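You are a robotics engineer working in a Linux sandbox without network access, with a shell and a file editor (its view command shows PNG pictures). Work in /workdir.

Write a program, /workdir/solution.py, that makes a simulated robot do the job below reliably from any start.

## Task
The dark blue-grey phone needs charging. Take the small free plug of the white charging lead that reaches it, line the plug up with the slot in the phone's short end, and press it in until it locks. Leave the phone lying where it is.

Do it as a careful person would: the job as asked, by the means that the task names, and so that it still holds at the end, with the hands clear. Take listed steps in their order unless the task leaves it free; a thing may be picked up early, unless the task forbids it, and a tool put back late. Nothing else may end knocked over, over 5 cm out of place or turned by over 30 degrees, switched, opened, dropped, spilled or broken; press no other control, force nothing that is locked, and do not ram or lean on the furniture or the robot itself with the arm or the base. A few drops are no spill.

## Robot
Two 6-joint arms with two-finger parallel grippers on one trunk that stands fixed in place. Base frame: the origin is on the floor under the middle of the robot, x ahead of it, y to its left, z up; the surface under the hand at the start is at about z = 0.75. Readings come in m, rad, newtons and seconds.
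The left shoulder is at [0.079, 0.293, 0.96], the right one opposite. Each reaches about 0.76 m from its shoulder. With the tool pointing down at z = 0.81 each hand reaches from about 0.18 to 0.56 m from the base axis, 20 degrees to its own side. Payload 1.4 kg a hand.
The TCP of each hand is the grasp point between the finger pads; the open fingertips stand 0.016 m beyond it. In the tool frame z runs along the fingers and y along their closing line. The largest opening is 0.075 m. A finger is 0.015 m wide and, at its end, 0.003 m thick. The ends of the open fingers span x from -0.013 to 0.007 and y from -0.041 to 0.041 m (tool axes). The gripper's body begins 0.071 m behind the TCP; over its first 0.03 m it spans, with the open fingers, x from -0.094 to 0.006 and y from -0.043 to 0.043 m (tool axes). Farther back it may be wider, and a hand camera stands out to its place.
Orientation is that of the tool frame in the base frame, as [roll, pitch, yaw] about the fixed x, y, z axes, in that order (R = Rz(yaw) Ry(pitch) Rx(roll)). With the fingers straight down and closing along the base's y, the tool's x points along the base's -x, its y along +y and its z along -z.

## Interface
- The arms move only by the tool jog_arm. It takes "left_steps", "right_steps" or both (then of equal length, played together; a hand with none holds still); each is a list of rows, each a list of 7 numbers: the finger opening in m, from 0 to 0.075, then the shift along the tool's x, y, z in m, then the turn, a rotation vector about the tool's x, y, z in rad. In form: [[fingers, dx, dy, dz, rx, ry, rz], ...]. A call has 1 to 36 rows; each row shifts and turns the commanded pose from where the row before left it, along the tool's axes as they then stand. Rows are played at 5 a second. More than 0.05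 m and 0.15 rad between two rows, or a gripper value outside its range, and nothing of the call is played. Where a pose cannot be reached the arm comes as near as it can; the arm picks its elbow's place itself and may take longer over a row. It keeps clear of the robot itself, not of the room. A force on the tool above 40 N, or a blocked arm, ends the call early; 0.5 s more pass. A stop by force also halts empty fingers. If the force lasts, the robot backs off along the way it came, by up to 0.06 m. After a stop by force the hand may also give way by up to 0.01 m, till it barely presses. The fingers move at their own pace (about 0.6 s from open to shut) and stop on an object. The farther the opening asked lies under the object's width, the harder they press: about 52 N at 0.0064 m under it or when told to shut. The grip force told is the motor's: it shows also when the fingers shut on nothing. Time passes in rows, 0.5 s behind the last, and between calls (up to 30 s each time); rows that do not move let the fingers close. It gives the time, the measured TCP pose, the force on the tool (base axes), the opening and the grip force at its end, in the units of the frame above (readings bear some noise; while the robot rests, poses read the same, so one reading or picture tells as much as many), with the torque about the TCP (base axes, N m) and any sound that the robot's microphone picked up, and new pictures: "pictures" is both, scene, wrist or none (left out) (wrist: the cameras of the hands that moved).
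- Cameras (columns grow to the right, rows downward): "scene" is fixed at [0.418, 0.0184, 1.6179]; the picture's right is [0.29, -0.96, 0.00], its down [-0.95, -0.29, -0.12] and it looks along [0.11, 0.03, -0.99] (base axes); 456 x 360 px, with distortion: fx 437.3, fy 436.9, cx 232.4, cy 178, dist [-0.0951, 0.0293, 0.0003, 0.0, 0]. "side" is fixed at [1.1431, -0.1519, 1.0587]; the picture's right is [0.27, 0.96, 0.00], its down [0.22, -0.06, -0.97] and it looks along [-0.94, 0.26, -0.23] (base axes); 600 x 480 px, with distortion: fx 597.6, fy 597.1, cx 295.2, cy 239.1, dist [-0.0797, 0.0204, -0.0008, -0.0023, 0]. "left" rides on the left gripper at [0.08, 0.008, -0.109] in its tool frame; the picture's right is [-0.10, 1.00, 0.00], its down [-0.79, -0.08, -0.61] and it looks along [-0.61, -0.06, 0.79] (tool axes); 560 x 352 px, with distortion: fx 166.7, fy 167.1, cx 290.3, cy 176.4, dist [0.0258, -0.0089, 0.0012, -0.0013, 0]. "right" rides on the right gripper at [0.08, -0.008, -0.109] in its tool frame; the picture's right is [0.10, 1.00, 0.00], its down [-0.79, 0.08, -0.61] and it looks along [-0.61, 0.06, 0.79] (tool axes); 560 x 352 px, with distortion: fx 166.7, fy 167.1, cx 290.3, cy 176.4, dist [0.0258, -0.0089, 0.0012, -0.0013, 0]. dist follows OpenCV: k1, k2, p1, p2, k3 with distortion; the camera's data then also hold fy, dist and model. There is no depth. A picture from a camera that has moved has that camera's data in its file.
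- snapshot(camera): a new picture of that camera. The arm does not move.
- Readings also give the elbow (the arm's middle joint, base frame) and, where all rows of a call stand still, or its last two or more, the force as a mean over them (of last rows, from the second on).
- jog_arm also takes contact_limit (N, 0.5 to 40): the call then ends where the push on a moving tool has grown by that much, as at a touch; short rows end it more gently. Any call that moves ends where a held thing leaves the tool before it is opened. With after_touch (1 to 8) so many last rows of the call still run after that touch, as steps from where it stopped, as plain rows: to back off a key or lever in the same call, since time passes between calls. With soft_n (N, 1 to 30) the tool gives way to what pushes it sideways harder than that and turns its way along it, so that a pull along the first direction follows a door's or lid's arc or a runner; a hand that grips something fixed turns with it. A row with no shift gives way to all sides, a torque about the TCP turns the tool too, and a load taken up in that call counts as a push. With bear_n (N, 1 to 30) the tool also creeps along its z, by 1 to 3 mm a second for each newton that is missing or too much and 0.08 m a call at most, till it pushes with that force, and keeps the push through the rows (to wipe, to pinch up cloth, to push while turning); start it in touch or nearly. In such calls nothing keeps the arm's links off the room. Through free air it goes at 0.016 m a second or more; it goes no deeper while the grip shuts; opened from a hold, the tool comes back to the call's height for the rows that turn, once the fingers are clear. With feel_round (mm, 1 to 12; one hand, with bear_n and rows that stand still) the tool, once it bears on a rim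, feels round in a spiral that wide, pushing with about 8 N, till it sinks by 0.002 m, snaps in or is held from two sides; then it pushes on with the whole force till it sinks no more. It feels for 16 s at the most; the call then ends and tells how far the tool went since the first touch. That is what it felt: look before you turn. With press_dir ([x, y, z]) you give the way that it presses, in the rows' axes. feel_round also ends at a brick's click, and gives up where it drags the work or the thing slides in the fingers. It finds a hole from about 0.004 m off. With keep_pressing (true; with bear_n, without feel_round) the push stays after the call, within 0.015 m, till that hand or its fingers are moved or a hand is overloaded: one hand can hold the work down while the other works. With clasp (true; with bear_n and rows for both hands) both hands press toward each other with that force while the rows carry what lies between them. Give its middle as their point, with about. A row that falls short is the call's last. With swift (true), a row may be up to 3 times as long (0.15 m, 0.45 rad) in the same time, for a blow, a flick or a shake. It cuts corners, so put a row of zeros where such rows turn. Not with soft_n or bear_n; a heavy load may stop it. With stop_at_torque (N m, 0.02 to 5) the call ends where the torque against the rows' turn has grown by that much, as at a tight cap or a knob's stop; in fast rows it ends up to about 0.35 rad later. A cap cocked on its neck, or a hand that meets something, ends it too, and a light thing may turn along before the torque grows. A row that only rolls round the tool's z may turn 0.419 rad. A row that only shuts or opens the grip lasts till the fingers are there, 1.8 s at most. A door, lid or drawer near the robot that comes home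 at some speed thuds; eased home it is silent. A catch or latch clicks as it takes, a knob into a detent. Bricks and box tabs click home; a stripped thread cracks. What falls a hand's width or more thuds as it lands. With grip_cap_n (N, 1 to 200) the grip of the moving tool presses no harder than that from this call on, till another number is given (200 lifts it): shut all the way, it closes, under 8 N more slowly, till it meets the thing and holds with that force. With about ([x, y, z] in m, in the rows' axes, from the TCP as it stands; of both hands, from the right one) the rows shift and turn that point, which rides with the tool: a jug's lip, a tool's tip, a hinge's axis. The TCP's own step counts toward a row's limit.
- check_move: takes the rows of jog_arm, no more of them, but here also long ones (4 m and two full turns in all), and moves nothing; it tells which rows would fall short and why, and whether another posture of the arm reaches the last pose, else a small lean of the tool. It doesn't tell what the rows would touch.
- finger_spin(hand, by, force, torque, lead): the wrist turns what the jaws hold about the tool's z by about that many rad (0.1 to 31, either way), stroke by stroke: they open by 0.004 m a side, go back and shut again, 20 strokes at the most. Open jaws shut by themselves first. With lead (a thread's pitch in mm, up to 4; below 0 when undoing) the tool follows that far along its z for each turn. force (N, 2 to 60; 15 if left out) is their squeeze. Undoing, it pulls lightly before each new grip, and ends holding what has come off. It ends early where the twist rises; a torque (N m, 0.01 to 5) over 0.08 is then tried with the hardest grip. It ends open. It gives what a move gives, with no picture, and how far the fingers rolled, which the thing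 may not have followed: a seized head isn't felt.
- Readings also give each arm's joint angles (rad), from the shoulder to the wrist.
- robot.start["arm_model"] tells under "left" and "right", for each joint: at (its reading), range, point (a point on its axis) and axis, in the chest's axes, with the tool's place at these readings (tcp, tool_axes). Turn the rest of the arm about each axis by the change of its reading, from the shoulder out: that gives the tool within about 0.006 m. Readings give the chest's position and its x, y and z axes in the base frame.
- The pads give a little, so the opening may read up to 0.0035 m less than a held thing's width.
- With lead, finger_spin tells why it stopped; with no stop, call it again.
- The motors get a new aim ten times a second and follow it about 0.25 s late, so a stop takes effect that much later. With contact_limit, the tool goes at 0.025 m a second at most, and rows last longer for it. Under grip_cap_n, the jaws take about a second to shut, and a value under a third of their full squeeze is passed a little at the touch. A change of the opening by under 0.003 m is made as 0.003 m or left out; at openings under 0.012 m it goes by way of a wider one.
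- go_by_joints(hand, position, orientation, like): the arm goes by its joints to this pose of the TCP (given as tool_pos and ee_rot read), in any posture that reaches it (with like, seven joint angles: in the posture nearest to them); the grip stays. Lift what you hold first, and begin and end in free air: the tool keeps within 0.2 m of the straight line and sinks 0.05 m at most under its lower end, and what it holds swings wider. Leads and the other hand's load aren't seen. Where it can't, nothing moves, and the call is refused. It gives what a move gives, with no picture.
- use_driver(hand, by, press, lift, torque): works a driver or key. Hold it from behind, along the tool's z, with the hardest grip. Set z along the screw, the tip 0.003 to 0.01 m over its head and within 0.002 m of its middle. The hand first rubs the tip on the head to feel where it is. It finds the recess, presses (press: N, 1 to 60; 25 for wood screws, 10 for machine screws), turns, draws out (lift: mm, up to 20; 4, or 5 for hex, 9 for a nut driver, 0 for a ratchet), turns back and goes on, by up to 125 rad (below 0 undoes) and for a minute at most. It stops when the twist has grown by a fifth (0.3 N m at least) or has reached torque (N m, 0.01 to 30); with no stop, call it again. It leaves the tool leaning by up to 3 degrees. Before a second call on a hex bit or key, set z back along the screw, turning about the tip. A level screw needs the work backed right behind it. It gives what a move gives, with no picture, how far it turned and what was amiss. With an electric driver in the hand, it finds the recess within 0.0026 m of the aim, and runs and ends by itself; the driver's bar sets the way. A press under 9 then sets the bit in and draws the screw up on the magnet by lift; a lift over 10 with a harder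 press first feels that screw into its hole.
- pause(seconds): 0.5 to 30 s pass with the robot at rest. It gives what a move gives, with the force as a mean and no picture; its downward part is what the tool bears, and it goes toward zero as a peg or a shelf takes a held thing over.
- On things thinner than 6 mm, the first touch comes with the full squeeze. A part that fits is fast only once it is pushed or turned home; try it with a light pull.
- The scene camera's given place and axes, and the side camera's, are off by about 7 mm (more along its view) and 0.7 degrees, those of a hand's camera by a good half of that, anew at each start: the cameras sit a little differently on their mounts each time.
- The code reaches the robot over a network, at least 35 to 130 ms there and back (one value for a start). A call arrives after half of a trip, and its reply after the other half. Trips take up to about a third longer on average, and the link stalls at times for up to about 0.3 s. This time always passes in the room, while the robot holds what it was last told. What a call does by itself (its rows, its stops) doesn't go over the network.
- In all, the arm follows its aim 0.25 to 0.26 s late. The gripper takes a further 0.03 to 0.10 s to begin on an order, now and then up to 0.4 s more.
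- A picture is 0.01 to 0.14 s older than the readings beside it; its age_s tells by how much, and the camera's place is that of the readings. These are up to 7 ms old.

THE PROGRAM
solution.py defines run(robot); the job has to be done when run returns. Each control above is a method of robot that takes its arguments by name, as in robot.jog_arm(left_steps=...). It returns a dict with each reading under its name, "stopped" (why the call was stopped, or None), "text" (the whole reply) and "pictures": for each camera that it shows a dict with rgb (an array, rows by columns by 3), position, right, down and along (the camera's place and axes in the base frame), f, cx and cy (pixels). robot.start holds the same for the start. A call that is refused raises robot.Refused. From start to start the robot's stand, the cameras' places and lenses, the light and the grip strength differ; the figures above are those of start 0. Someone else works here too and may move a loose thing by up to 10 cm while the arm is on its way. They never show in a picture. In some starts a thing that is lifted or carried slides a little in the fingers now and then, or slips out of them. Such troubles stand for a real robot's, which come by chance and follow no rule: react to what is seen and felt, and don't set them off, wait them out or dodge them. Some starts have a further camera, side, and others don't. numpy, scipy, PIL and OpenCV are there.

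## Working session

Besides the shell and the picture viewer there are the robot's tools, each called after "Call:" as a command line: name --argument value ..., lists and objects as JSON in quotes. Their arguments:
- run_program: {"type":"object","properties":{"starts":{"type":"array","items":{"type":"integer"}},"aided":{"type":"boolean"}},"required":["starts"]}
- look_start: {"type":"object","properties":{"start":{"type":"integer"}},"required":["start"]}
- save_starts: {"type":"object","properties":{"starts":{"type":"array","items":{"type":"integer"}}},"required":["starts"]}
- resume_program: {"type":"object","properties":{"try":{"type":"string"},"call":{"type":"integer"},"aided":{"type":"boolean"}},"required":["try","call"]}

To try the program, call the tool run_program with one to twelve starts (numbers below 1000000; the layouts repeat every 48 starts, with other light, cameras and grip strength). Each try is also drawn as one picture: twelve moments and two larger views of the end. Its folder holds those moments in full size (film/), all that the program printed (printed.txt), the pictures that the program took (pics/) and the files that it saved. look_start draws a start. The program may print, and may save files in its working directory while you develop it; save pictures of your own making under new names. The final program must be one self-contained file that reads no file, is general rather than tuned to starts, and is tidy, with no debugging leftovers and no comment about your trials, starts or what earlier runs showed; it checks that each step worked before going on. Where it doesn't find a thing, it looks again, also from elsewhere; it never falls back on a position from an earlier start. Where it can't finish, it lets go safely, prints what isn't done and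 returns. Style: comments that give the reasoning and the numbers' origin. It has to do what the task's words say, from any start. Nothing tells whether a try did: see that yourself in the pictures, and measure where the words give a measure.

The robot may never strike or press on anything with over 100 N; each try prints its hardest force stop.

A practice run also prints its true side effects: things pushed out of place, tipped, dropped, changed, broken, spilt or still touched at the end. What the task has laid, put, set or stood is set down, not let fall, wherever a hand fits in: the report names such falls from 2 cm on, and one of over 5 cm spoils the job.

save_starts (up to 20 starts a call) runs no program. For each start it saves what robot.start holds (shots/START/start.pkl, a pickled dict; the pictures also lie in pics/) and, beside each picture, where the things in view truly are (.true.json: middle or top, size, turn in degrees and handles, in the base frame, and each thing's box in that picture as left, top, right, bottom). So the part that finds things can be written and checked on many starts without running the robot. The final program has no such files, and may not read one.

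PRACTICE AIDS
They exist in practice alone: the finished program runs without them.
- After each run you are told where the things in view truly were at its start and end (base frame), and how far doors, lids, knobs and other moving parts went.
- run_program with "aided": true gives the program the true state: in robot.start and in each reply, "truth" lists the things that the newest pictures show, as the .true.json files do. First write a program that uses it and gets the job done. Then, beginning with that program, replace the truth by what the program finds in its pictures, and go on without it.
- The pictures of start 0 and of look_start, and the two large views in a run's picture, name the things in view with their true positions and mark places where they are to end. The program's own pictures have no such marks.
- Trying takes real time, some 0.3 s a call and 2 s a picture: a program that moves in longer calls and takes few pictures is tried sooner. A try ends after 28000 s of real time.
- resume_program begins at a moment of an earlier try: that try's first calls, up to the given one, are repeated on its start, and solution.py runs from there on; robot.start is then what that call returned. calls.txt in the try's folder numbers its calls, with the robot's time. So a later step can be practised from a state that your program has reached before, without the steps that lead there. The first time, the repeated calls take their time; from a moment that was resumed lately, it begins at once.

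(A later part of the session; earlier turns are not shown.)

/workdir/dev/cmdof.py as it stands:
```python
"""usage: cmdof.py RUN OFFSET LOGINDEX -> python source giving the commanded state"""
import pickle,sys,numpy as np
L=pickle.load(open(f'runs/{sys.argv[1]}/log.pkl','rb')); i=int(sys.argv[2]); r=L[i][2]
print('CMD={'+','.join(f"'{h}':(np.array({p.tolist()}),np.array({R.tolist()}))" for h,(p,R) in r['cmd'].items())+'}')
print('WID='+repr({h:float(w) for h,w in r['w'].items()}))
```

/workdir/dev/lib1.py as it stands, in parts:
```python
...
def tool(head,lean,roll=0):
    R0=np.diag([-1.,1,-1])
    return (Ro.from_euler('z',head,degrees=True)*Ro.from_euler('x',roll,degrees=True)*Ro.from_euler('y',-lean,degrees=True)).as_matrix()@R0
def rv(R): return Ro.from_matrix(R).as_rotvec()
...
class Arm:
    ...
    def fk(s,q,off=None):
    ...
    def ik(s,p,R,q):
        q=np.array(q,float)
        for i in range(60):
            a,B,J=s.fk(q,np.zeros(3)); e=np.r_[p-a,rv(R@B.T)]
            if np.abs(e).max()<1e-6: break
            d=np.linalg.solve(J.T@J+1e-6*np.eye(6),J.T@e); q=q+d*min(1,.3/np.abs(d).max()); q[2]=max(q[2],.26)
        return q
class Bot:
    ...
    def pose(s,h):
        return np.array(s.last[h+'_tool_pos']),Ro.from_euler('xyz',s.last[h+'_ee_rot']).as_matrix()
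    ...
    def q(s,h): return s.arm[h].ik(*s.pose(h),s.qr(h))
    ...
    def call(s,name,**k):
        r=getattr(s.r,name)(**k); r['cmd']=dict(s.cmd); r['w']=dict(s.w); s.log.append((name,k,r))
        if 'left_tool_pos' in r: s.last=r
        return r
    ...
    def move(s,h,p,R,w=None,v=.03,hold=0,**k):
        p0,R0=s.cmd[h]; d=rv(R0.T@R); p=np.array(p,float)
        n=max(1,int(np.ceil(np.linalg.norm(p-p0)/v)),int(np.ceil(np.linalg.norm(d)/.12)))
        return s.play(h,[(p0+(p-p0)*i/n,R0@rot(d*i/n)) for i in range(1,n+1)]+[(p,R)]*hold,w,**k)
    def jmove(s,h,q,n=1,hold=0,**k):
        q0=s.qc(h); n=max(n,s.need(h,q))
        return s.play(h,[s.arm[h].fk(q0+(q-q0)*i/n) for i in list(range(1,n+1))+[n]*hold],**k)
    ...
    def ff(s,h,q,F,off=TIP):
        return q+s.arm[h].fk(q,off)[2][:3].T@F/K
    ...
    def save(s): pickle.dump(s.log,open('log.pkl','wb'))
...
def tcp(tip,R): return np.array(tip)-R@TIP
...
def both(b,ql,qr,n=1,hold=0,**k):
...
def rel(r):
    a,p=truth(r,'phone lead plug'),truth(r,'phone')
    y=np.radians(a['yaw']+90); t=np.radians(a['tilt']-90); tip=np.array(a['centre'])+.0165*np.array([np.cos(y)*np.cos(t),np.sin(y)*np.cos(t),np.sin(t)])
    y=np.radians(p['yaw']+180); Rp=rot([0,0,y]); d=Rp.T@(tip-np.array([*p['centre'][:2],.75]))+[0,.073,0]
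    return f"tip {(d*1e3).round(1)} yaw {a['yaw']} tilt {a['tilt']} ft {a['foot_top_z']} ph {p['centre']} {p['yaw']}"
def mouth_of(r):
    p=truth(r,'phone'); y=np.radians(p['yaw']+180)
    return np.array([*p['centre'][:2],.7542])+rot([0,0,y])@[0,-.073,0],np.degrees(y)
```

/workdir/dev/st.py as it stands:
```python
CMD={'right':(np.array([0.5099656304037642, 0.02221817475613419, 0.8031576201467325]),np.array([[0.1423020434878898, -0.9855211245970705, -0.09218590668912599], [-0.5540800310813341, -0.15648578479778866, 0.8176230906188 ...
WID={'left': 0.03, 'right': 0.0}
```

```bash
cd /workdir; cat runs/024_start9/printed.txt | cut -c1-160 | sed -n 4,80p | grep -v settled
```

```text
TRIAL 5 -10
   (0, 3, -3) -10 -1 [ 5.1  2.4 -0.8] tip [ 6.9 -0.8  3.7] yaw -10.0 tilt 89 ft [0.75, 0.757] ph [0.53, 0.013, 0.754] -180.0
   (0, 7, -3) -10 -1 [4.6 4.6 0. ] tip [ 6.9 -0.8  3.7] yaw -10.0 tilt 89 ft [0.75, 0.757] ph [0.53, 0.013, 0.754] -180.0
   (0, 7, -3) -10 1 [4.7 4.6 0.4] tip [ 6.9 -0.8  4. ] yaw -10.0 tilt 90 ft [0.751, 0.757] ph [0.53, 0.013, 0.754] -180.0
   (0, 7, -3) -10 3 [4.8 4.4 0.8] tip [ 6.9 -0.8  4.6] yaw -10.0 tilt 92 ft [0.75, 0.757] ph [0.53, 0.013, 0.754] -180.0
   (0, 7, -3) -10 5 [4.8 4.7 1.7] tip [ 6.9 -0.8  5.2] yaw -10.0 tilt 94 ft [0.749, 0.758] ph [0.53, 0.013, 0.754] -180.0
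   (0, 7, -3) -10 2 [4.4 5.1 1.2] tip [ 6.9 -0.8  4.6] yaw -10.0 tilt 92 ft [0.75, 0.757] ph [0.53, 0.013, 0.754] -180.0
   (-2, 4, 0) -10 1 [-0.9  5.1  1. ] tip [0.9 0.2 4.3] yaw -10.0 tilt 91 ft [0.751, 0.757] ph [0.53, 0.013, 0.754] -180.0
   (-3, 4, 0) -10 1 [-1.4  5.5  1.1] tip [0.9 0.2 4.3] yaw -10.0 tilt 91 ft [0.751, 0.757] ph [0.53, 0.013, 0.754] -180.0
   (-4, 4, 0) -10 1 [-3.   6.   1.1] tip [1.1 1.2 4.3] yaw -11.0 tilt 91 ft [0.75, 0.757] ph [0.529, 0.013, 0.754] -180.0
   (-5, 4, 0) -10 1 [-4.5  6.   0.3] tip [1.1 1.2 4.3] yaw -11.0 tilt 91 ft [0.75, 0.757] ph [0.529, 0.013, 0.754] -180.0
   (-3, 7, 0) -5.0 1 [-3.3  7.2  1.4] tip [0.7 1.4 4. ] yaw -6.0 tilt 90 ft [0.751, 0.757] ph [0.529, 0.013, 0.754] 180.0
   (-3, 7, 0) 0 1 [-3.1  7.4  1.2] tip [0.  1.5 4. ] yaw 0.0 tilt 90 ft [0.751, 0.757] ph [0.529, 0.013, 0.754] 180.0
   (0, 10, 0) 0 0 [-2.3  9.   1.7] tip [0.  0.5 3.7] yaw 0.0 tilt 89 ft [0.751, 0.758] ph [0.529, 0.014, 0.754] 180.0
   (0, 3, 0) 0 0 [-1.5  5.9  0.8] tip [0.  0.5 3.7] yaw 0.0 tilt 89 ft [0.751, 0.758] ph [0.529, 0.014, 0.754] 180.0
   (0, -3, 0) 0 0 [  3.3 -13.   -1. ] tip [  3.3 -12.5   3.4] yaw -1.0 tilt 88 ft [0.75, 0.757] ph [0.529, 0.014, 0.754] 180.0
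   (0, 0, 0) 0 0 [ 0.9 -8.1 -0.3] tip [ 1.  -9.5  3.7] yaw 0.0 tilt 89 ft [0.751, 0.757] ph [0.529, 0.014, 0.754] 180.0
TRIAL 3.5 -10
   (0, 3, -3) -10 -1 [ 1.1  2.2 -0.8] tip [ 2.9 -0.8  3.7] yaw -10.0 tilt 89 ft [0.75, 0.757] ph [0.529, 0.014, 0.754] 180.0
   (0, 7, -3) -10 -1 [ 0.9  4.2 -0.2] tip [ 2.9 -0.8  3.7] yaw -10.0 tilt 89 ft [0.75, 0.757] ph [0.529, 0.014, 0.754] 180.0
   (0, 7, -3) -10 1 [1.  4.2 0.3] tip [ 2.9 -0.8  4. ] yaw -10.0 tilt 90 ft [0.751, 0.757] ph [0.529, 0.014, 0.754] 180.0
   (0, 7, -3) -10 3 [0.9 4.4 0.8] tip [ 2.9 -0.8  4.6] yaw -10.0 tilt 92 ft [0.75, 0.757] ph [0.529, 0.014, 0.754] 180.0
   (0, 7, -3) -10 5 [0.5 5.1 1.2] tip [1.9 0.2 3.9] yaw -10.0 tilt 93 ft [0.749, 0.757] ph [0.529, 0.014, 0.755] 180.0
   (0, 7, -3) -10 2 [0.2 5.5 1.1] tip [1.9 0.2 4.6] yaw -10.0 tilt 92 ft [0.75, 0.757] ph [0.529, 0.014, 0.754] 180.0
   (-2, 4, 0) -10 1 [-0.9  5.   1.1] tip [0.9 0.2 4.3] yaw -10.0 tilt 91 ft [0.751, 0.757] ph [0.529, 0.014, 0.754] -180.0
   (-3, 4, 0) -10 1 [-2.2  5.2  0.9] tip [-0.1  0.2  4.3] yaw -10.0 tilt 91 ft [0.751, 0.757] ph [0.529, 0.014, 0.754] -180.0
   (-4, 4, 0) -10 1 [-2.6  5.3  0.7] tip [0.1 0.2 4.3] yaw -11.0 tilt 91 ft [0.751, 0.757] ph [0.529, 0.014, 0.754] -180.0
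   (-5, 4, 0) -10 1 [-3.5  5.6  1. ] tip [0.1 0.2 4.3] yaw -11.0 tilt 91 ft [0.751, 0.757] ph [0.529, 0.014, 0.754] 180.0
   (-3, 7, 0) -5.0 1 [-3.1  6.7  1.5] tip [0.7 0.4 4. ] yaw -6.0 tilt 90 ft [0.751, 0.757] ph [0.528, 0.014, 0.754] 180.0
   (-3, 7, 0) 0 1 [-2.5  6.8  1.1] tip [0.3 0.5 4. ] yaw -1.0 tilt 90 ft [0.751, 0.757] ph [0.528, 0.014, 0.754] 180.0
   (0, 10, 0) 0 0 [-1.5  8.6  2.2] tip [0.  1.5 4. ] yaw 0.0 tilt 90 ft [0.751, 0.757] ph [0.528, 0.014, 0.754] 180.0
   (0, 3, 0) 0 0 [-1.   5.5  0.8] tip [0.  1.5 3.7] yaw 0.0 tilt 89 ft [0.751, 0.758] ph [0.528, 0.014, 0.754] 180.0
   (0, -3, 0) 0 0 [  2.7 -11.3  -1.3] tip [ 2.3 -9.5  3.7] yaw -1.0 tilt 89 ft [0.75, 0.757] ph [0.528, 0.014, 0.754] 180.0
   (0, 0, 0) 0 0 [ 0.9 -8.1 -0.2] tip [ 1.  -8.5  4. ] yaw 0.0 tilt 90 ft [0.751, 0.757] ph [0.528, 0.014, 0.754] 180.0
TRIAL 2.5 -10
   (0, 3, -3) -10 -1 [0.5 2.8 0.2] tip [ 1.9 -0.8  3.7] yaw -10.0 tilt 89 ft [0.751, 0.758] ph [0.528, 0.014, 0.754] 180.0
   (0, 7, -3) -10 -1 [-0.2  5.7  0.9] tip [1.9 0.2 4.7] yaw -10.0 tilt 89 ft [0.751, 0.758] ph [0.528, 0.014, 0.754] 180.0
   (0, 7, -3) -10 1 [-0.2  6.1  1.2] tip [1.9 0.2 4. ] yaw -10.0 tilt 90 ft [0.751, 0.757] ph [0.528, 0.014, 0.754] 180.0
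   (0, 7, -3) -10 3 [-0.3  5.8  1.2] tip [1.9 0.2 4.6] yaw -10.0 tilt 92 ft [0.75, 0.757] ph [0.528, 0.014, 0.754] 180.0
   (0, 7, -3) -10 5 [-0.4  5.6  1.5] tip [2.1 0.2 3.9] yaw -11.0 tilt 93 ft [0.749, 0.757] ph [0.528, 0.014, 0.755] 180.0
   (0, 7, -3) -10 2 [-0.7  5.9  1.2] tip [1.9 0.2 4.6] yaw -10.0 tilt 92 ft [0.75, 0.757] ph [0.528, 0.014, 0.754] 180.0
   (-2, 4, 0) -10 1 [-1.2  5.7  1.3] tip [0.9 1.2 4.3] yaw -10.0 tilt 91 ft [0.751, 0.757] ph [0.528, 0.014, 0.754] 180.0
   (-3, 4, 0) -10 1 [-2.1  5.8  1.5] tip [-0.1  1.2  4.3] yaw -10.0 tilt 91 ft [0.751, 0.757] ph [0.528, 0.014, 0.754] 180.0
   (-4, 4, 0) -10 1 [-2.6  6.   1.5] tip [0.1 1.2 4.3] yaw -11.0 tilt 91 ft [0.751, 0.757] ph [0.528, 0.014, 0.754] 180.0
   (-5, 4, 0) -10 1 [-3.3  6.3  0.8] tip [0.1 1.2 4.3] yaw -11.0 tilt 91 ft [0.751, 0.757] ph [0.528, 0.014, 0.754] 180.0
   (-3, 7, 0) -5.0 1 [-5.4  7.5  1.1] tip [-0.   0.4  4. ] yaw -6.0 tilt 90 ft [0.751, 0.757] ph [0.526, 0.015, 0.754] 179.0
   (-3, 7, 0) 0 1 [-5.3  7.7  1. ] tip [0.6 0.5 4. ] yaw -1.0 tilt 90 ft [0.751, 0.757] ph [0.526, 0.015, 0.754] 179.0
   (0, 10, 0) 0 0 [-4.2  9.2  1.7] tip [0.3 0.5 3.7] yaw 0.0 tilt 89 ft [0.751, 0.758] ph [0.526, 0.015, 0.754] 179.0
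   (0, 12, 0) 0 0 [-4.6 11.3  2.4] tip [0.2 2.5 3.7] yaw 0.0 tilt 89 ft [0.751, 0.758] ph [0.526, 0.015, 0.754] 179.0
   (0, 4, 0) 0 0 [-3.8  7.8  1. ] tip [0.2 2.5 3.7] yaw 0.0 tilt 89 ft [0.751, 0.758] ph [0.526, 0.015, 0.754] 179.0
   (0, 0, 0) 0 0 [-2.7  5.3  0.3] tip [0.2 2.5 3.7] yaw 0.0 tilt 89 ft [0.751, 0.758] ph [0.526, 0.015, 0.754] 179.0
80 l t 174.2 p [0.5298 0.007  0.776 ] e [-2.9  1.8  0.9] rot [-3.134, 0.738, 1.68] dq [-4. -4.  4. 12. -8. 13.] F [-5.5, 3.1, -0.3] w 0.0397
81 l t 175.2 p [0.5245 0.0059 0.7901] e [-4.9  0.9 -9.1] rot [-3.114, 0.722, 1.681] dq [ 2. 11. 11. -4.  2.  8.] F [-6.0, 2.0, -0.4] w 0.0397
82 l t 176.2 p [0.5305 0.063  0.7931] e [ 1.1  0.  -6.1] rot [-3.14, 0.721, 1.663] dq [  3.  17. -10.  -3.  12.   3.] F [10.2, -3.0, -1.8] w 0.0299
83 l t 177.6 p [0.5331 0.0626 0.7743] e [ 3.7 -0.4 12.1] rot [3.119, 0.731, 1.647] dq [  1. -23.  -6.  14.  10.   2.] F [2.0, -0.2, 4.3] w 0.0299
   (0, 0, 0) 0 0 [-2.3  4.5  0.5] tip [0.2 2.5 3.7] yaw 0.0 tilt 89 ft [0.751, 0.758] ph [0.526, 0.015, 0.754] 179.0
84 r t 179.2 p [ 0.5238 -0.0703  0.773 ] e [ 0.6 -0.8  0.4] rot [-3.141, 0.653, -1.594] dq [ 1. -0. -4.  4. 11.  6.] F [2.7, 0.9, 0.0] w 0.0107
   (0, 4, 0) 0 0 [-3.6  7.5  1.1] tip [0.2 2.5 3.7] yaw 0.0 tilt 89 ft [0.751, 0.758] ph [0.526, 0.015, 0.754] 179.0
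85 r t 180.4 p [ 0.5226 -0.0675  0.7735] e [ -0.4 -20.3  -8.4] rot [3.142, 0.661, -1.585] dq [-16.   2.   6.  32.  68.   4.] F [-2.5, -4.1, -1.3] w 0.0107
   (0, 8, 0) 0 0 [-3.8  9.7  1.5] tip [0.2 2.5 4. ] yaw 0.0 tilt 90 ft [0.751, 0.757] ph [0.526, 0.015, 0.754] 179.0
86 r t 181.6 p [ 0.5224 -0.0654  0.7738] e [  2.9 -43.9 -18.9] rot [3.141, 0.667, -1.588] dq [-43.   8.  10.  64. 126.   4.] F [-3.0, -7.7, 0.1] w 0.0107
   (0, 12, 0) 0 0 [-4.4 11.6  2.1] tip [0.2 2.5 4. ] yaw 0.0 tilt 90 ft [0.751, 0.757] ph [0.526, 0.015, 0.754] 179.0
87 r t 182.8 p [ 0.5218 -0.0635  0.7744] e [  6.1 -66.5 -29.8] rot [-3.14, 0.67, -1.585] dq [-68.   8.  23.  94. 187.   2.] F [-3.7, -11.2, -1.2] w 0.0107
   (0, 14, 0) 0 0 [-4.4 13.1  2.7] tip [0.2 2.5 4. ] yaw 0.0 tilt 90 ft [0.751, 0.757] ph [0.526, 0.016, 0.754] 179.0
88 r t 184.1 p [ 0.5218 -0.0621  0.7749] e [  9.1 -77.9 -35.9] rot [-3.14, 0.672, -1.583] dq [-81.  12.  22. 115. 216.  -2.] F [2.8, -12.9, -0.5] w 0.0107
   (0, 16, 0) 0 0 [-4.6 14.4  3. ] tip [0.2 2.5 4. ] yaw 0.0 tilt 90 ft [0.751, 0.757] ph [0.526, 0.016, 0.754] 179.0
89 r t 185.3 p [ 0.5216 -0.0608  0.7752] e [ 11.6 -88.7 -42.2] rot [-3.138, 0.675, -1.581] dq [-94.  12.  32. 128. 245.  -3.] F [-3.8, -14.7, -1.3] w 0.0107
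   (0, 18, 0) 0 0 [-5.9 26.4  4.2] tip [-0.3  3.5  4. ] yaw 1.0 tilt 90 ft [0.751, 0.757] ph [0.524, 0.027, 0.754] -180.0
90 r t 186.5 p [ 0.5204 -0.0492  0.7761] e [ 13.7 -89.  -48. ] rot [-3.125, 0.693, -1.557] dq [-90.  16.  36. 125. 263.   1.] F [3.0, -13.5, -3.3] w 0.0107
   (0, 20, 0) 0 0 [-7.4 40.1  4.7] tip [0.5 3.5 4.3] yaw 1.0 tilt 91 ft [0.751, 0.757] ph [0.521, 0.039, 0.754] -179.0
91 r t 187.7 p [ 0.519  -0.0358  0.7763] e [ 17.4 -98.3 -57.2] rot [-3.128, 0.71, -1.553] dq [-104.   24.   41.  145.  273.   -3.] F [-5.3, -18.6, -0.5] w 0.010
```

```bash
cd /workdir; python3 - <<'E'
import pickle
L=pickle.load(open('runs/024_start9/log.pkl','rb'))
for i,(n,k,r) in enumerate(L):
    t={t['name']:t for t in r.get('truth',[])}
    if i>77: print(i,r['t'],t['phone']['centre'],r['left_tool_pos'],r['left_wrist_force'])
E
python3 dev/cmdof.py 024_start9 79 > dev/st.py
cat > dev/e20.py <<'E'
def run(robot):
    b=Bot(robot,CMD); b.w=WID
    try:
        R0=tool(89,38); A=b.arm['right']; RL=tool(-90,42)
        off=TIP+R0.T@[.0017,.0101,-.0025]
        mouth,y0=mouth_of(b.last)
        ql=b.q('left')
        def go(F,yaw,pit,n=2,hold=1,at=None,share=.3):
            p=A.fk(b.q('right'),off)[0] if at is None else at
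            R=tool(89+y0+yaw,38+pit); qh=A.ik(p-R@off,R,b.q('right'))
            r=both(b,b.ff('left',ql,np.array([0,-share*F[1],-14.])),b.ff('right',qh,np.array(F,float),off),n,hold)
            print('  ',F,yaw,pit,((A.fk(b.q('right'),off)[0]-mouth)*1e3).round(1),rel(r),r['left_tool_pos'])
            return r
        h=b.arm['left'].fk(ql,TIP)[0]
        b.jmove('left',ql,6); b.move('left',tcp(h+[0,0,.025],RL),RL); h=mouth+[0,.146+.016,-.0042]; b.move('left',tcp(h+[0,0,.03],RL),RL,.035)
        b.move('left',tcp(h+[0,0,-.008],RL),RL,v=.01); b.call('snapshot',camera='left'); b.call('snapshot',camera='side')
        ql=b.q('left')
        for F in (1,2,3,4):
            r=b.jmove('left',b.ff('left',b.q('left'),np.array([0,-F,-2.])),2,1); print(rel(r))
        ql=b.q('left'); b.call('snapshot',camera='left'); b.call('snapshot',camera='side')
        for F in (4,8,12,14,16,18,20,22,24,26,28):
            if go((0,F,0),0,0,share=.7)['stopped']: break
        b.call('snapshot',camera='side')
    finally: b.save()
E
cat dev/lib1.py dev/st.py dev/e20.py > solution.py; grep "^116" runs/024_start9/calls.txt
```

```text
78 171.2 [0.526, 0.015, 0.754] [0.5269, 0.01, 0.771] [2.1, 0.6, 17.0]
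79 172.4 [0.526, 0.015, 0.754] [0.5265, 0.0104, 0.7705] [-0.8, 0.1, 14.3]
80 174.2 [0.526, 0.015, 0.754] [0.5298, 0.007, 0.776] [-5.5, 3.1, -0.3]
81 175.2 [0.526, 0.015, 0.754] [0.5245, 0.0059, 0.7901] [-6.0, 2.0, -0.4]
82 176.2 [0.526, 0.015, 0.754] [0.5305, 0.063, 0.7931] [10.2, -3.0, -1.8]
83 177.6 [0.526, 0.015, 0.754] [0.5331, 0.0626, 0.7743] [2.0, -0.2, 4.3]
84 179.2 [0.526, 0.015, 0.754] [0.5301, 0.0642, 0.7712] [2.9, -0.9, 14.1]
85 180.4 [0.526, 0.015, 0.754] [0.53, 0.0627, 0.7715] [1.0, 1.3, 15.1]
86 181.6 [0.526, 0.015, 0.754] [0.5296, 0.0618, 0.7718] [-2.4, 3.9, 13.7]
87 182.8 [0.526, 0.015, 0.754] [0.5298, 0.0605, 0.772] [-1.7, 5.9, 13.2]
88 184.1 [0.526, 0.016, 0.754] [0.5297, 0.0602, 0.7721] [-0.5, 6.6, 14.0]
89 185.3 [0.526, 0.016, 0.754] [0.5294, 0.0598, 0.7724] [-1.0, 8.2, 13.7]
90 186.5 [0.524, 0.027, 0.754] [0.5263, 0.0615, 0.7727] [-0.7, 9.1, 15.5]
91 187.7 [0.521, 0.039, 0.754] [0.5236, 0.0628, 0.7727] [-0.8, 9.1, 14.7]
92 188.6 [0.521, 0.041, 0.754] [0.5238, 0.0623, 0.7728] [-0.8, 11.7, 16.7]
93 189.4 [0.52, 0.043, 0.754] [0.5261, 0.0644, 0.7746] [0.9, 0.5, 1.3]
116 172.4 s jog_arm
```

Call:
resume_program --try "024_start9" --call 116 --aided true

```text
start 9: the program ran to its end; ended at 193 s after 20 calls; force stops 0; side effects: phone is still touched; phone lead plug is still touched; picture: runs/025_start9/film.png
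truly, at the start (base frame, m): phone lead plug middle [0.59, 0.08, 0.753], turned -90.0 degrees; phone middle [0.53, 0.013, 0.754], turned -180.0 degrees; ink pad middle [0.534, -0.447, 0.757], turned -94.0 degrees
truly, at the end (base frame, m): phone lead plug middle [0.525, -0.068, 0.76], turned -1.0 degrees; phone middle [0.525, 0.019, 0.757], turned -180.0 degrees; phone lead middle [0.818, -0.168, 0.755]; storage box lid middle [0.687, 0.366, 0.827], turned to 182.3 degrees (shut 0.0, open 182.0); ink pad middle [0.534, -0.447, 0.757], turned -94.0 degrees; ink pad lid middle [0.61, -0.453, 0.753], turned to 179.5 degrees (shut 0.0, open 180.0); rubber stamp middle [0.75, -0.43, 0.789], turned -82.0 degrees; storage box middle [0.678, 0.511, 0.798], turned -87.0 degrees
truly, parts that move: storage box lid turns from 0 (shut) to 182 (open) degrees: 182.3 at the start, 182.3 to 182.3 on the way, 182.3 at the end; ink pad lid turns from 0 (shut) to 180 (open) degrees: 179.5 at the start, 179.5 to 179.5 on the way, 179.5 at the end
] F [7.5, -1.4, 0.4] w 0.0397
2 l t 175.5 p [0.5233 0.0108 0.79  ] e [-3.5  0.2 -5.5] rot [-3.124, 0.717, 1.588] dq [ 6.  7.  3.  3. 12.  9.] F [0.4, -1.1, -2.2] w 0.0397
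3 l t 176.9 p [0.5253 0.1106 0.7896] e [ 0.6 -0.4 -5.6] rot [-3.136, 0.721, 1.576] dq [  4.  16. -10.  -2.  12.   4.] F [6.9, -1.2, -1.9] w 0.0348
4 l t 178.3 p [0.5269 0.1109 0.7661] e [ 2.2 -0.1  8.9] rot [3.128, 0.726, 1.564] dq [  2. -19.  -4.  13.  10.   3.] F [2.2, 0.5, 1.5] w 0.0348
7 l t 179.8 p [0.5259 0.1092 0.7664] e [ 4.5 -0.1  7.2] rot [3.129, 0.726, 1.562] dq [ -2. -13.  -4.  -2.   0.   1.] F [2.9, 0.5, 2.3] w 0.0348
tip [0.2 2.5 3.7] yaw 0.0 tilt 89 ft [0.751, 0.758] ph [0.526, 0.015, 0.754] 179.0
8 l t 181.0 p [0.5243 0.1043 0.7666] e [4.2 2.2 5.1] rot [3.128, 0.735, 1.554] dq [ -4. -12.   0.  -4.   8.   3.] F [3.3, 0.8, 0.5] w 0.0348
tip [0.2 2.5 3.7] yaw 0.0 tilt 89 ft [0.751, 0.758] ph [0.526, 0.015, 0.754] 179.0
9 l t 182.2 p [0.5229 0.1009 0.7673] e [4.7 8.9 3.6] rot [3.129, 0.74, 1.546] dq [-12. -10.  -5.  13.  26.  -2.] F [1.9, 2.4, 1.0] w 0.0348
tip [0.2 2.5 3.7] yaw 0.0 tilt 89 ft [0.751, 0.758] ph [0.526, 0.015, 0.754] 179.0
10 l t 183.4 p [0.5225 0.0991 0.7678] e [ 6.  15.8  1.2] rot [3.128, 0.747, 1.539] dq [-22.  -8.  -4.  18.  39.  -4.] F [-1.1, 2.5, 1.2] w 0.0348
tip [0.2 1.5 3.7] yaw 0.0 tilt 89 ft [0.751, 0.758] ph [0.526, 0.015, 0.754] 179.0
   (0, 4, 0) 0 0 [0.  6.3 0.9] tip [0.5 1.5 3.7] yaw -1.0 tilt 89 ft [0.751, 0.758] ph [0.526, 0.015, 0.754] 179.0 [0.5212, 0.101, 0.7646]
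   (0, 8, 0) 0 0 [0.1 8.2 1.6] tip [0.5 2.5 4. ] yaw -1.0 tilt 90 ft [0.751, 0.758] ph [0.526, 0.015, 0.754] 179.0 [0.5206, 0.0994, 0.7652]
   (0, 12, 0) 0 0 [ 2.  11.   2.6] tip [1.3 1.5 4. ] yaw -1.0 tilt 90 ft [0.751, 0.757] ph [0.527, 0.016, 0.754] -180.0 [0.5204, 0.0985, 0.7656]
   (0, 14, 0) 0 0 [ 2.4 12.4  3.4] tip [-0.9  2.5  5. ] yaw -1.0 tilt 90 ft [0.752, 0.758] ph [0.528, 0.016, 0.755] -179.0 [0.5202, 0.0981, 0.7657]
   (0, 16, 0) 0 0 [ 2.6 13.8  7. ] tip [0.1 2.5 8. ] yaw -1.0 tilt 90 ft [0.755, 0.762] ph [0.528, 0.016, 0.756] -179.0 [0.5202, 0.0981, 0.7659]
   (0, 18, 0) 0 0 [ 2.4 15.3  9. ] tip [ 0.1  3.5 10. ] yaw -1.0 tilt 90 ft [0.757, 0.763] ph [0.528, 0.016, 0.757] -179.0 [0.52, 0.0979, 0.7661]
   STOP stopped in row 3 (right hand): the arm was blocked (hand on something outside); the commanded pose is now the measured one
   (0, 20, 0) 0 0 [0.2 6.2 4.5] tip [0.3 2.5 8.1] yaw -1.0 tilt 87 ft [0.755, 0.763] ph [0.525, 0.016, 0.756] 180.0 [0.5233, 0.1048, 0.7664]
```

```bash
cd /workdir; cat runs/025_start9/printed.txt | cut -c1-160 | head -14
```

```text
1 l t 174.7 p [0.528  0.0095 0.7755] e [ 1.6 -0.9  4.9] rot [-3.112, 0.726, 1.703] dq [-2. -5. -8.  7. -8. -1.] F [7.5, -1.4, 0.4] w 0.0397
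2 l t 175.5 p [0.5233 0.0108 0.79  ] e [-3.5  0.2 -5.5] rot [-3.124, 0.717, 1.588] dq [ 6.  7.  3.  3. 12.  9.] F [0.4, -1.1, -2.2] w 0.0397
3 l t 176.9 p [0.5253 0.1106 0.7896] e [ 0.6 -0.4 -5.6] rot [-3.136, 0.721, 1.576] dq [  4.  16. -10.  -2.  12.   4.] F [6.9, -1.2, -1.9] w 0.0348
4 l t 178.3 p [0.5269 0.1109 0.7661] e [ 2.2 -0.1  8.9] rot [3.128, 0.726, 1.564] dq [  2. -19.  -4.  13.  10.   3.] F [2.2, 0.5, 1.5] w 0.0348
7 l t 179.8 p [0.5259 0.1092 0.7664] e [ 4.5 -0.1  7.2] rot [3.129, 0.726, 1.562] dq [ -2. -13.  -4.  -2.   0.   1.] F [2.9, 0.5, 2.3] w 0.0348
tip [0.2 2.5 3.7] yaw 0.0 tilt 89 ft [0.751, 0.758] ph [0.526, 0.015, 0.754] 179.0
8 l t 181.0 p [0.5243 0.1043 0.7666] e [4.2 2.2 5.1] rot [3.128, 0.735, 1.554] dq [ -4. -12.   0.  -4.   8.   3.] F [3.3, 0.8, 0.5] w 0.0348
tip [0.2 2.5 3.7] yaw 0.0 tilt 89 ft [0.751, 0.758] ph [0.526, 0.015, 0.754] 179.0
9 l t 182.2 p [0.5229 0.1009 0.7673] e [4.7 8.9 3.6] rot [3.129, 0.74, 1.546] dq [-12. -10.  -5.  13.  26.  -2.] F [1.9, 2.4, 1.0] w 0.0348
tip [0.2 2.5 3.7] yaw 0.0 tilt 89 ft [0.751, 0.758] ph [0.526, 0.015, 0.754] 179.0
10 l t 183.4 p [0.5225 0.0991 0.7678] e [ 6.  15.8  1.2] rot [3.128, 0.747, 1.539] dq [-22.  -8.  -4.  18.  39.  -4.] F [-1.1, 2.5, 1.2] w 0.0348
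tip [0.2 1.5 3.7] yaw 0.0 tilt 89 ft [0.751, 0.758] ph [0.526, 0.015, 0.754] 179.0
   (0, 4, 0) 0 0 [0.  6.3 0.9] tip [0.5 1.5 3.7] yaw -1.0 tilt 89 ft [0.751, 0.758] ph [0.526, 0.015, 0.754] 179.0 [0.5212, 0.101, 0.7646]
   (0, 8, 0) 0 0 [0.1 8.2 1.6] tip [0.5 2.5 4. ] yaw -1.0 tilt 90 ft [0.751, 0.758] ph [0.526, 0.015, 0.754] 179.0 [0.5206, 0.0994, 0.7652]
```

```bash
cd /workdir; cat > dev/e21.py <<'E'
def run(robot):
    b=Bot(robot)
    try:
        h='right'; A=b.arm[h]
        for d,head,lean in [((0,0,-1),90,40),((0,.5,-1),90,40),((0,-.4,-1),90,40),((.4,0,-1),90,40),((-.4,0,-1),90,40),((0,.5,-1),90,5),((0,0,-1),0,5)]:
            R=tool(head,lean); t=np.array([.45,-.18,.75]); d=np.array(d)/np.linalg.norm(d)
            b.move(h,tcp(t+[0,0,.03],R),R,.02,quiet=True); b.move(h,tcp(t+[0,0,-.012],R),R,v=.01,quiet=True)
            q0=b.q(h); b.jmove(h,b.ff(h,q0,d*12),6,quiet=True); print('DIR',d,head,lean); o=[]
            for F in np.arange(13,36,1.):
                p,Rm=b.pose(h); q=b.q(h); qc=b.ff(h,q,d*F); t0=b.last['t']
                r=b.jmove(h,qc,2,3,quiet=True)
                pc,Rc=b.cmd[h]
                o.append((F,round(np.linalg.norm(p-pc)*1e3),round(np.linalg.norm(rv(Rm@Rc.T)),3),((q-qc)*1e3).round(),r[h+'_wrist_force'],round(r['t']-t0,1)))
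                if r['stopped']: break
            for x in o[-3:]: print('  ',*x)
            b.cmd[h]=b.pose(h)
    finally: b.save()
E
cat dev/lib1.py dev/e21.py > solution.py
```

```text
(no output)
```

Call:
run_program --starts '[9]' --aided true

```text
start 9: the program ran to its end; ended at 271 s after 167 calls; force stops 2, the hardest at 43 N; side effects: table is still touched; picture: runs/026_start9/film.png
truly, at the start (base frame, m): phone lead plug middle [0.59, 0.08, 0.753], turned -90.0 degrees; phone middle [0.53, 0.013, 0.754], turned -180.0 degrees; ink pad middle [0.534, -0.447, 0.757], turned -94.0 degrees
truly, at the end (base frame, m): phone lead plug middle [0.59, 0.08, 0.753], turned -90.0 degrees; phone middle [0.53, 0.013, 0.754], turned -180.0 degrees; ink pad middle [0.534, -0.447, 0.757], turned -94.0 degrees; ink pad lid middle [0.61, -0.453, 0.753], turned to 179.5 degrees (shut 0.0, open 180.0); rubber stamp middle [0.75, -0.43, 0.789], turned -82.0 degrees; phone lead middle [0.853, -0.147, 0.755]
truly, parts that move: ink pad lid turns from 0 (shut) to 180 (open) degrees: 179.5 at the start, 179.5 to 179.5 on the way, 179.5 at the end
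, 32.6] 1.6
   34.0 122 0.38 [   0. -160.  -85.  -35. -260.    3.] [0.7, 1.4, 32.2] 1.6
   35.0 125 0.389 [   0. -164.  -87.  -34. -267.    3.] [2.0, 0.0, 34.4] 1.6
   STOP stopped in row 1 (right hand): the arm was blocked (hand on something outside); the commanded pose is now the measured one
DIR [ 0.      0.4472 -0.8944] 90 40
   33.0 90 0.217 [ -71. -136.  -68.   -2.   17.    1.] [-1.7, -7.9, 17.8] 1.6
   34.0 92 0.22 [ -74. -139.  -69.    1.   18.    1.] [1.4, -9.7, 18.9] 1.6
   35.0 95 0.228 [ -76. -144.  -71.    0.   19.    1.] [-1.0, -8.6, 20.4] 1.6
DIR [ 0.     -0.3714 -0.9285] 90 40
   STOP stopped in row 3 (right hand): the arm was blocked (hand on something outside); the commanded pose is now the measured one
   18.0 83 0.294 [  32.  -80.  -45.  -33. -248.    1.] [3.6, -0.8, 37.1] 1.6
   19.0 88 0.311 [  34.  -84.  -47.  -37. -261.    1.] [4.4, -1.4, 37.8] 1.6
   20.0 92 0.327 [  35.  -88.  -50.  -39. -275.    1.] [-0.9, -0.7, 6.5] 1.1
DIR [ 0.3714  0.     -0.9285] 90 40
   33.0 75 0.267 [  17. -115.  -18.  289. -192.   58.] [-15.2, 1.0, 33.6] 1.6
   34.0 76 0.274 [  17. -118.  -18.  300. -193.   60.] [-14.2, 0.6, 34.2] 1.6
   35.0 78 0.282 [  18. -121.  -18.  312. -195.   62.] [-13.9, 0.9, 34.8] 1.6
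   STOP stopped in row 5 (right hand): the force on the tool passed its limit at 42 N (the readings are from after the stop); the commanded pose is now the measured one
DIR [-0.3714  0.     -0.9285] 90 40
   STOP stopped in row 5 (right hand): the arm was blocked (hand on something outside); the commanded pose is now the measured one
   33.0 157 0.591 [ -16. -165. -129. -239. -184.  -55.] [13.6, 6.2, 22.5] 1.7
   34.0 160 0.603 [ -16. -170. -132. -242. -188.  -56.] [13.8, 5.2, 23.8] 1.6
   35.0 165 0.62 [ -17. -175. -135. -248. -193.  -57.] [-1.0, 1.1, 5.4] 2.1
DIR [ 0.      0.4472 -0.8944] 90 5
   33.0 111 0.371 [ -69. -123.  -35.  298.  338.    4.] [-2.1, -13.8, 32.8] 1.6
   34.0 114 0.385 [ -71. -126.  -35.  314.  347.    4.] [1.1, -13.7, 34.0] 1.6
   35.0 117 0.396 [ -73. -130.  -36.  324.  356.    3.] [2.0, -14.2, 34.9] 1.6
   STOP stopped in row 4 (right hand): the force on the tool passed its limit at 43 N (the readings are from after the stop); the commanded pose is now the measured one
DIR [ 0.  0. -1.] 0 5
   33.0 99 0.231 [   0. -148.  -55.  311. -171.   78.] [-1.0, -3.6, 32.3] 1.6
   34.0 104 0.246 [   0. -152.  -55.  334. -173.   82.] [-1.8, -4.0, 33.0] 1.6
   35.0 108 0.259 [   0. -156.  -56.  355. -173.   86.] [-1.3, -5.1, 33.7] 1.6
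```

```bash
cd /workdir; cat runs/026_start9/printed.txt | cut -c1-160 | head -24
```

```text
DIR [ 0.  0. -1.] 90 40
   33.0 118 0.368 [   0. -155.  -82.  -33. -252.    3.] [1.5, 0.3, 32.6] 1.6
   34.0 122 0.38 [   0. -160.  -85.  -35. -260.    3.] [0.7, 1.4, 32.2] 1.6
   35.0 125 0.389 [   0. -164.  -87.  -34. -267.    3.] [2.0, 0.0, 34.4] 1.6
   STOP stopped in row 1 (right hand): the arm was blocked (hand on something outside); the commanded pose is now the measured one
DIR [ 0.      0.4472 -0.8944] 90 40
   33.0 90 0.217 [ -71. -136.  -68.   -2.   17.    1.] [-1.7, -7.9, 17.8] 1.6
   34.0 92 0.22 [ -74. -139.  -69.    1.   18.    1.] [1.4, -9.7, 18.9] 1.6
   35.0 95 0.228 [ -76. -144.  -71.    0.   19.    1.] [-1.0, -8.6, 20.4] 1.6
DIR [ 0.     -0.3714 -0.9285] 90 40
   STOP stopped in row 3 (right hand): the arm was blocked (hand on something outside); the commanded pose is now the measured one
   18.0 83 0.294 [  32.  -80.  -45.  -33. -248.    1.] [3.6, -0.8, 37.1] 1.6
   19.0 88 0.311 [  34.  -84.  -47.  -37. -261.    1.] [4.4, -1.4, 37.8] 1.6
   20.0 92 0.327 [  35.  -88.  -50.  -39. -275.    1.] [-0.9, -0.7, 6.5] 1.1
DIR [ 0.3714  0.     -0.9285] 90 40
   33.0 75 0.267 [  17. -115.  -18.  289. -192.   58.] [-15.2, 1.0, 33.6] 1.6
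   34.0 76 0.274 [  17. -118.  -18.  300. -193.   60.] [-14.2, 0.6, 34.2] 1.6
   35.0 78 0.282 [  18. -121.  -18.  312. -195.   62.] [-13.9, 0.9, 34.8] 1.6
   STOP stopped in row 5 (right hand): the force on the tool passed its limit at 42 N (the readings are from after the stop); the commanded pose is now the meas
DIR [-0.3714  0.     -0.9285] 90 40
   STOP stopped in row 5 (right hand): the arm was blocked (hand on something outside); the commanded pose is now the measured one
   33.0 157 0.591 [ -16. -165. -129. -239. -184.  -55.] [13.6, 6.2, 22.5] 1.7
   34.0 160 0.603 [ -16. -170. -132. -242. -188.  -56.] [13.8, 5.2, 23.8] 1.6
   35.0 165 0.62 [ -17. -175. -135. -248. -193.  -57.] [-1.0, 1.1, 5.4] 2.1
```

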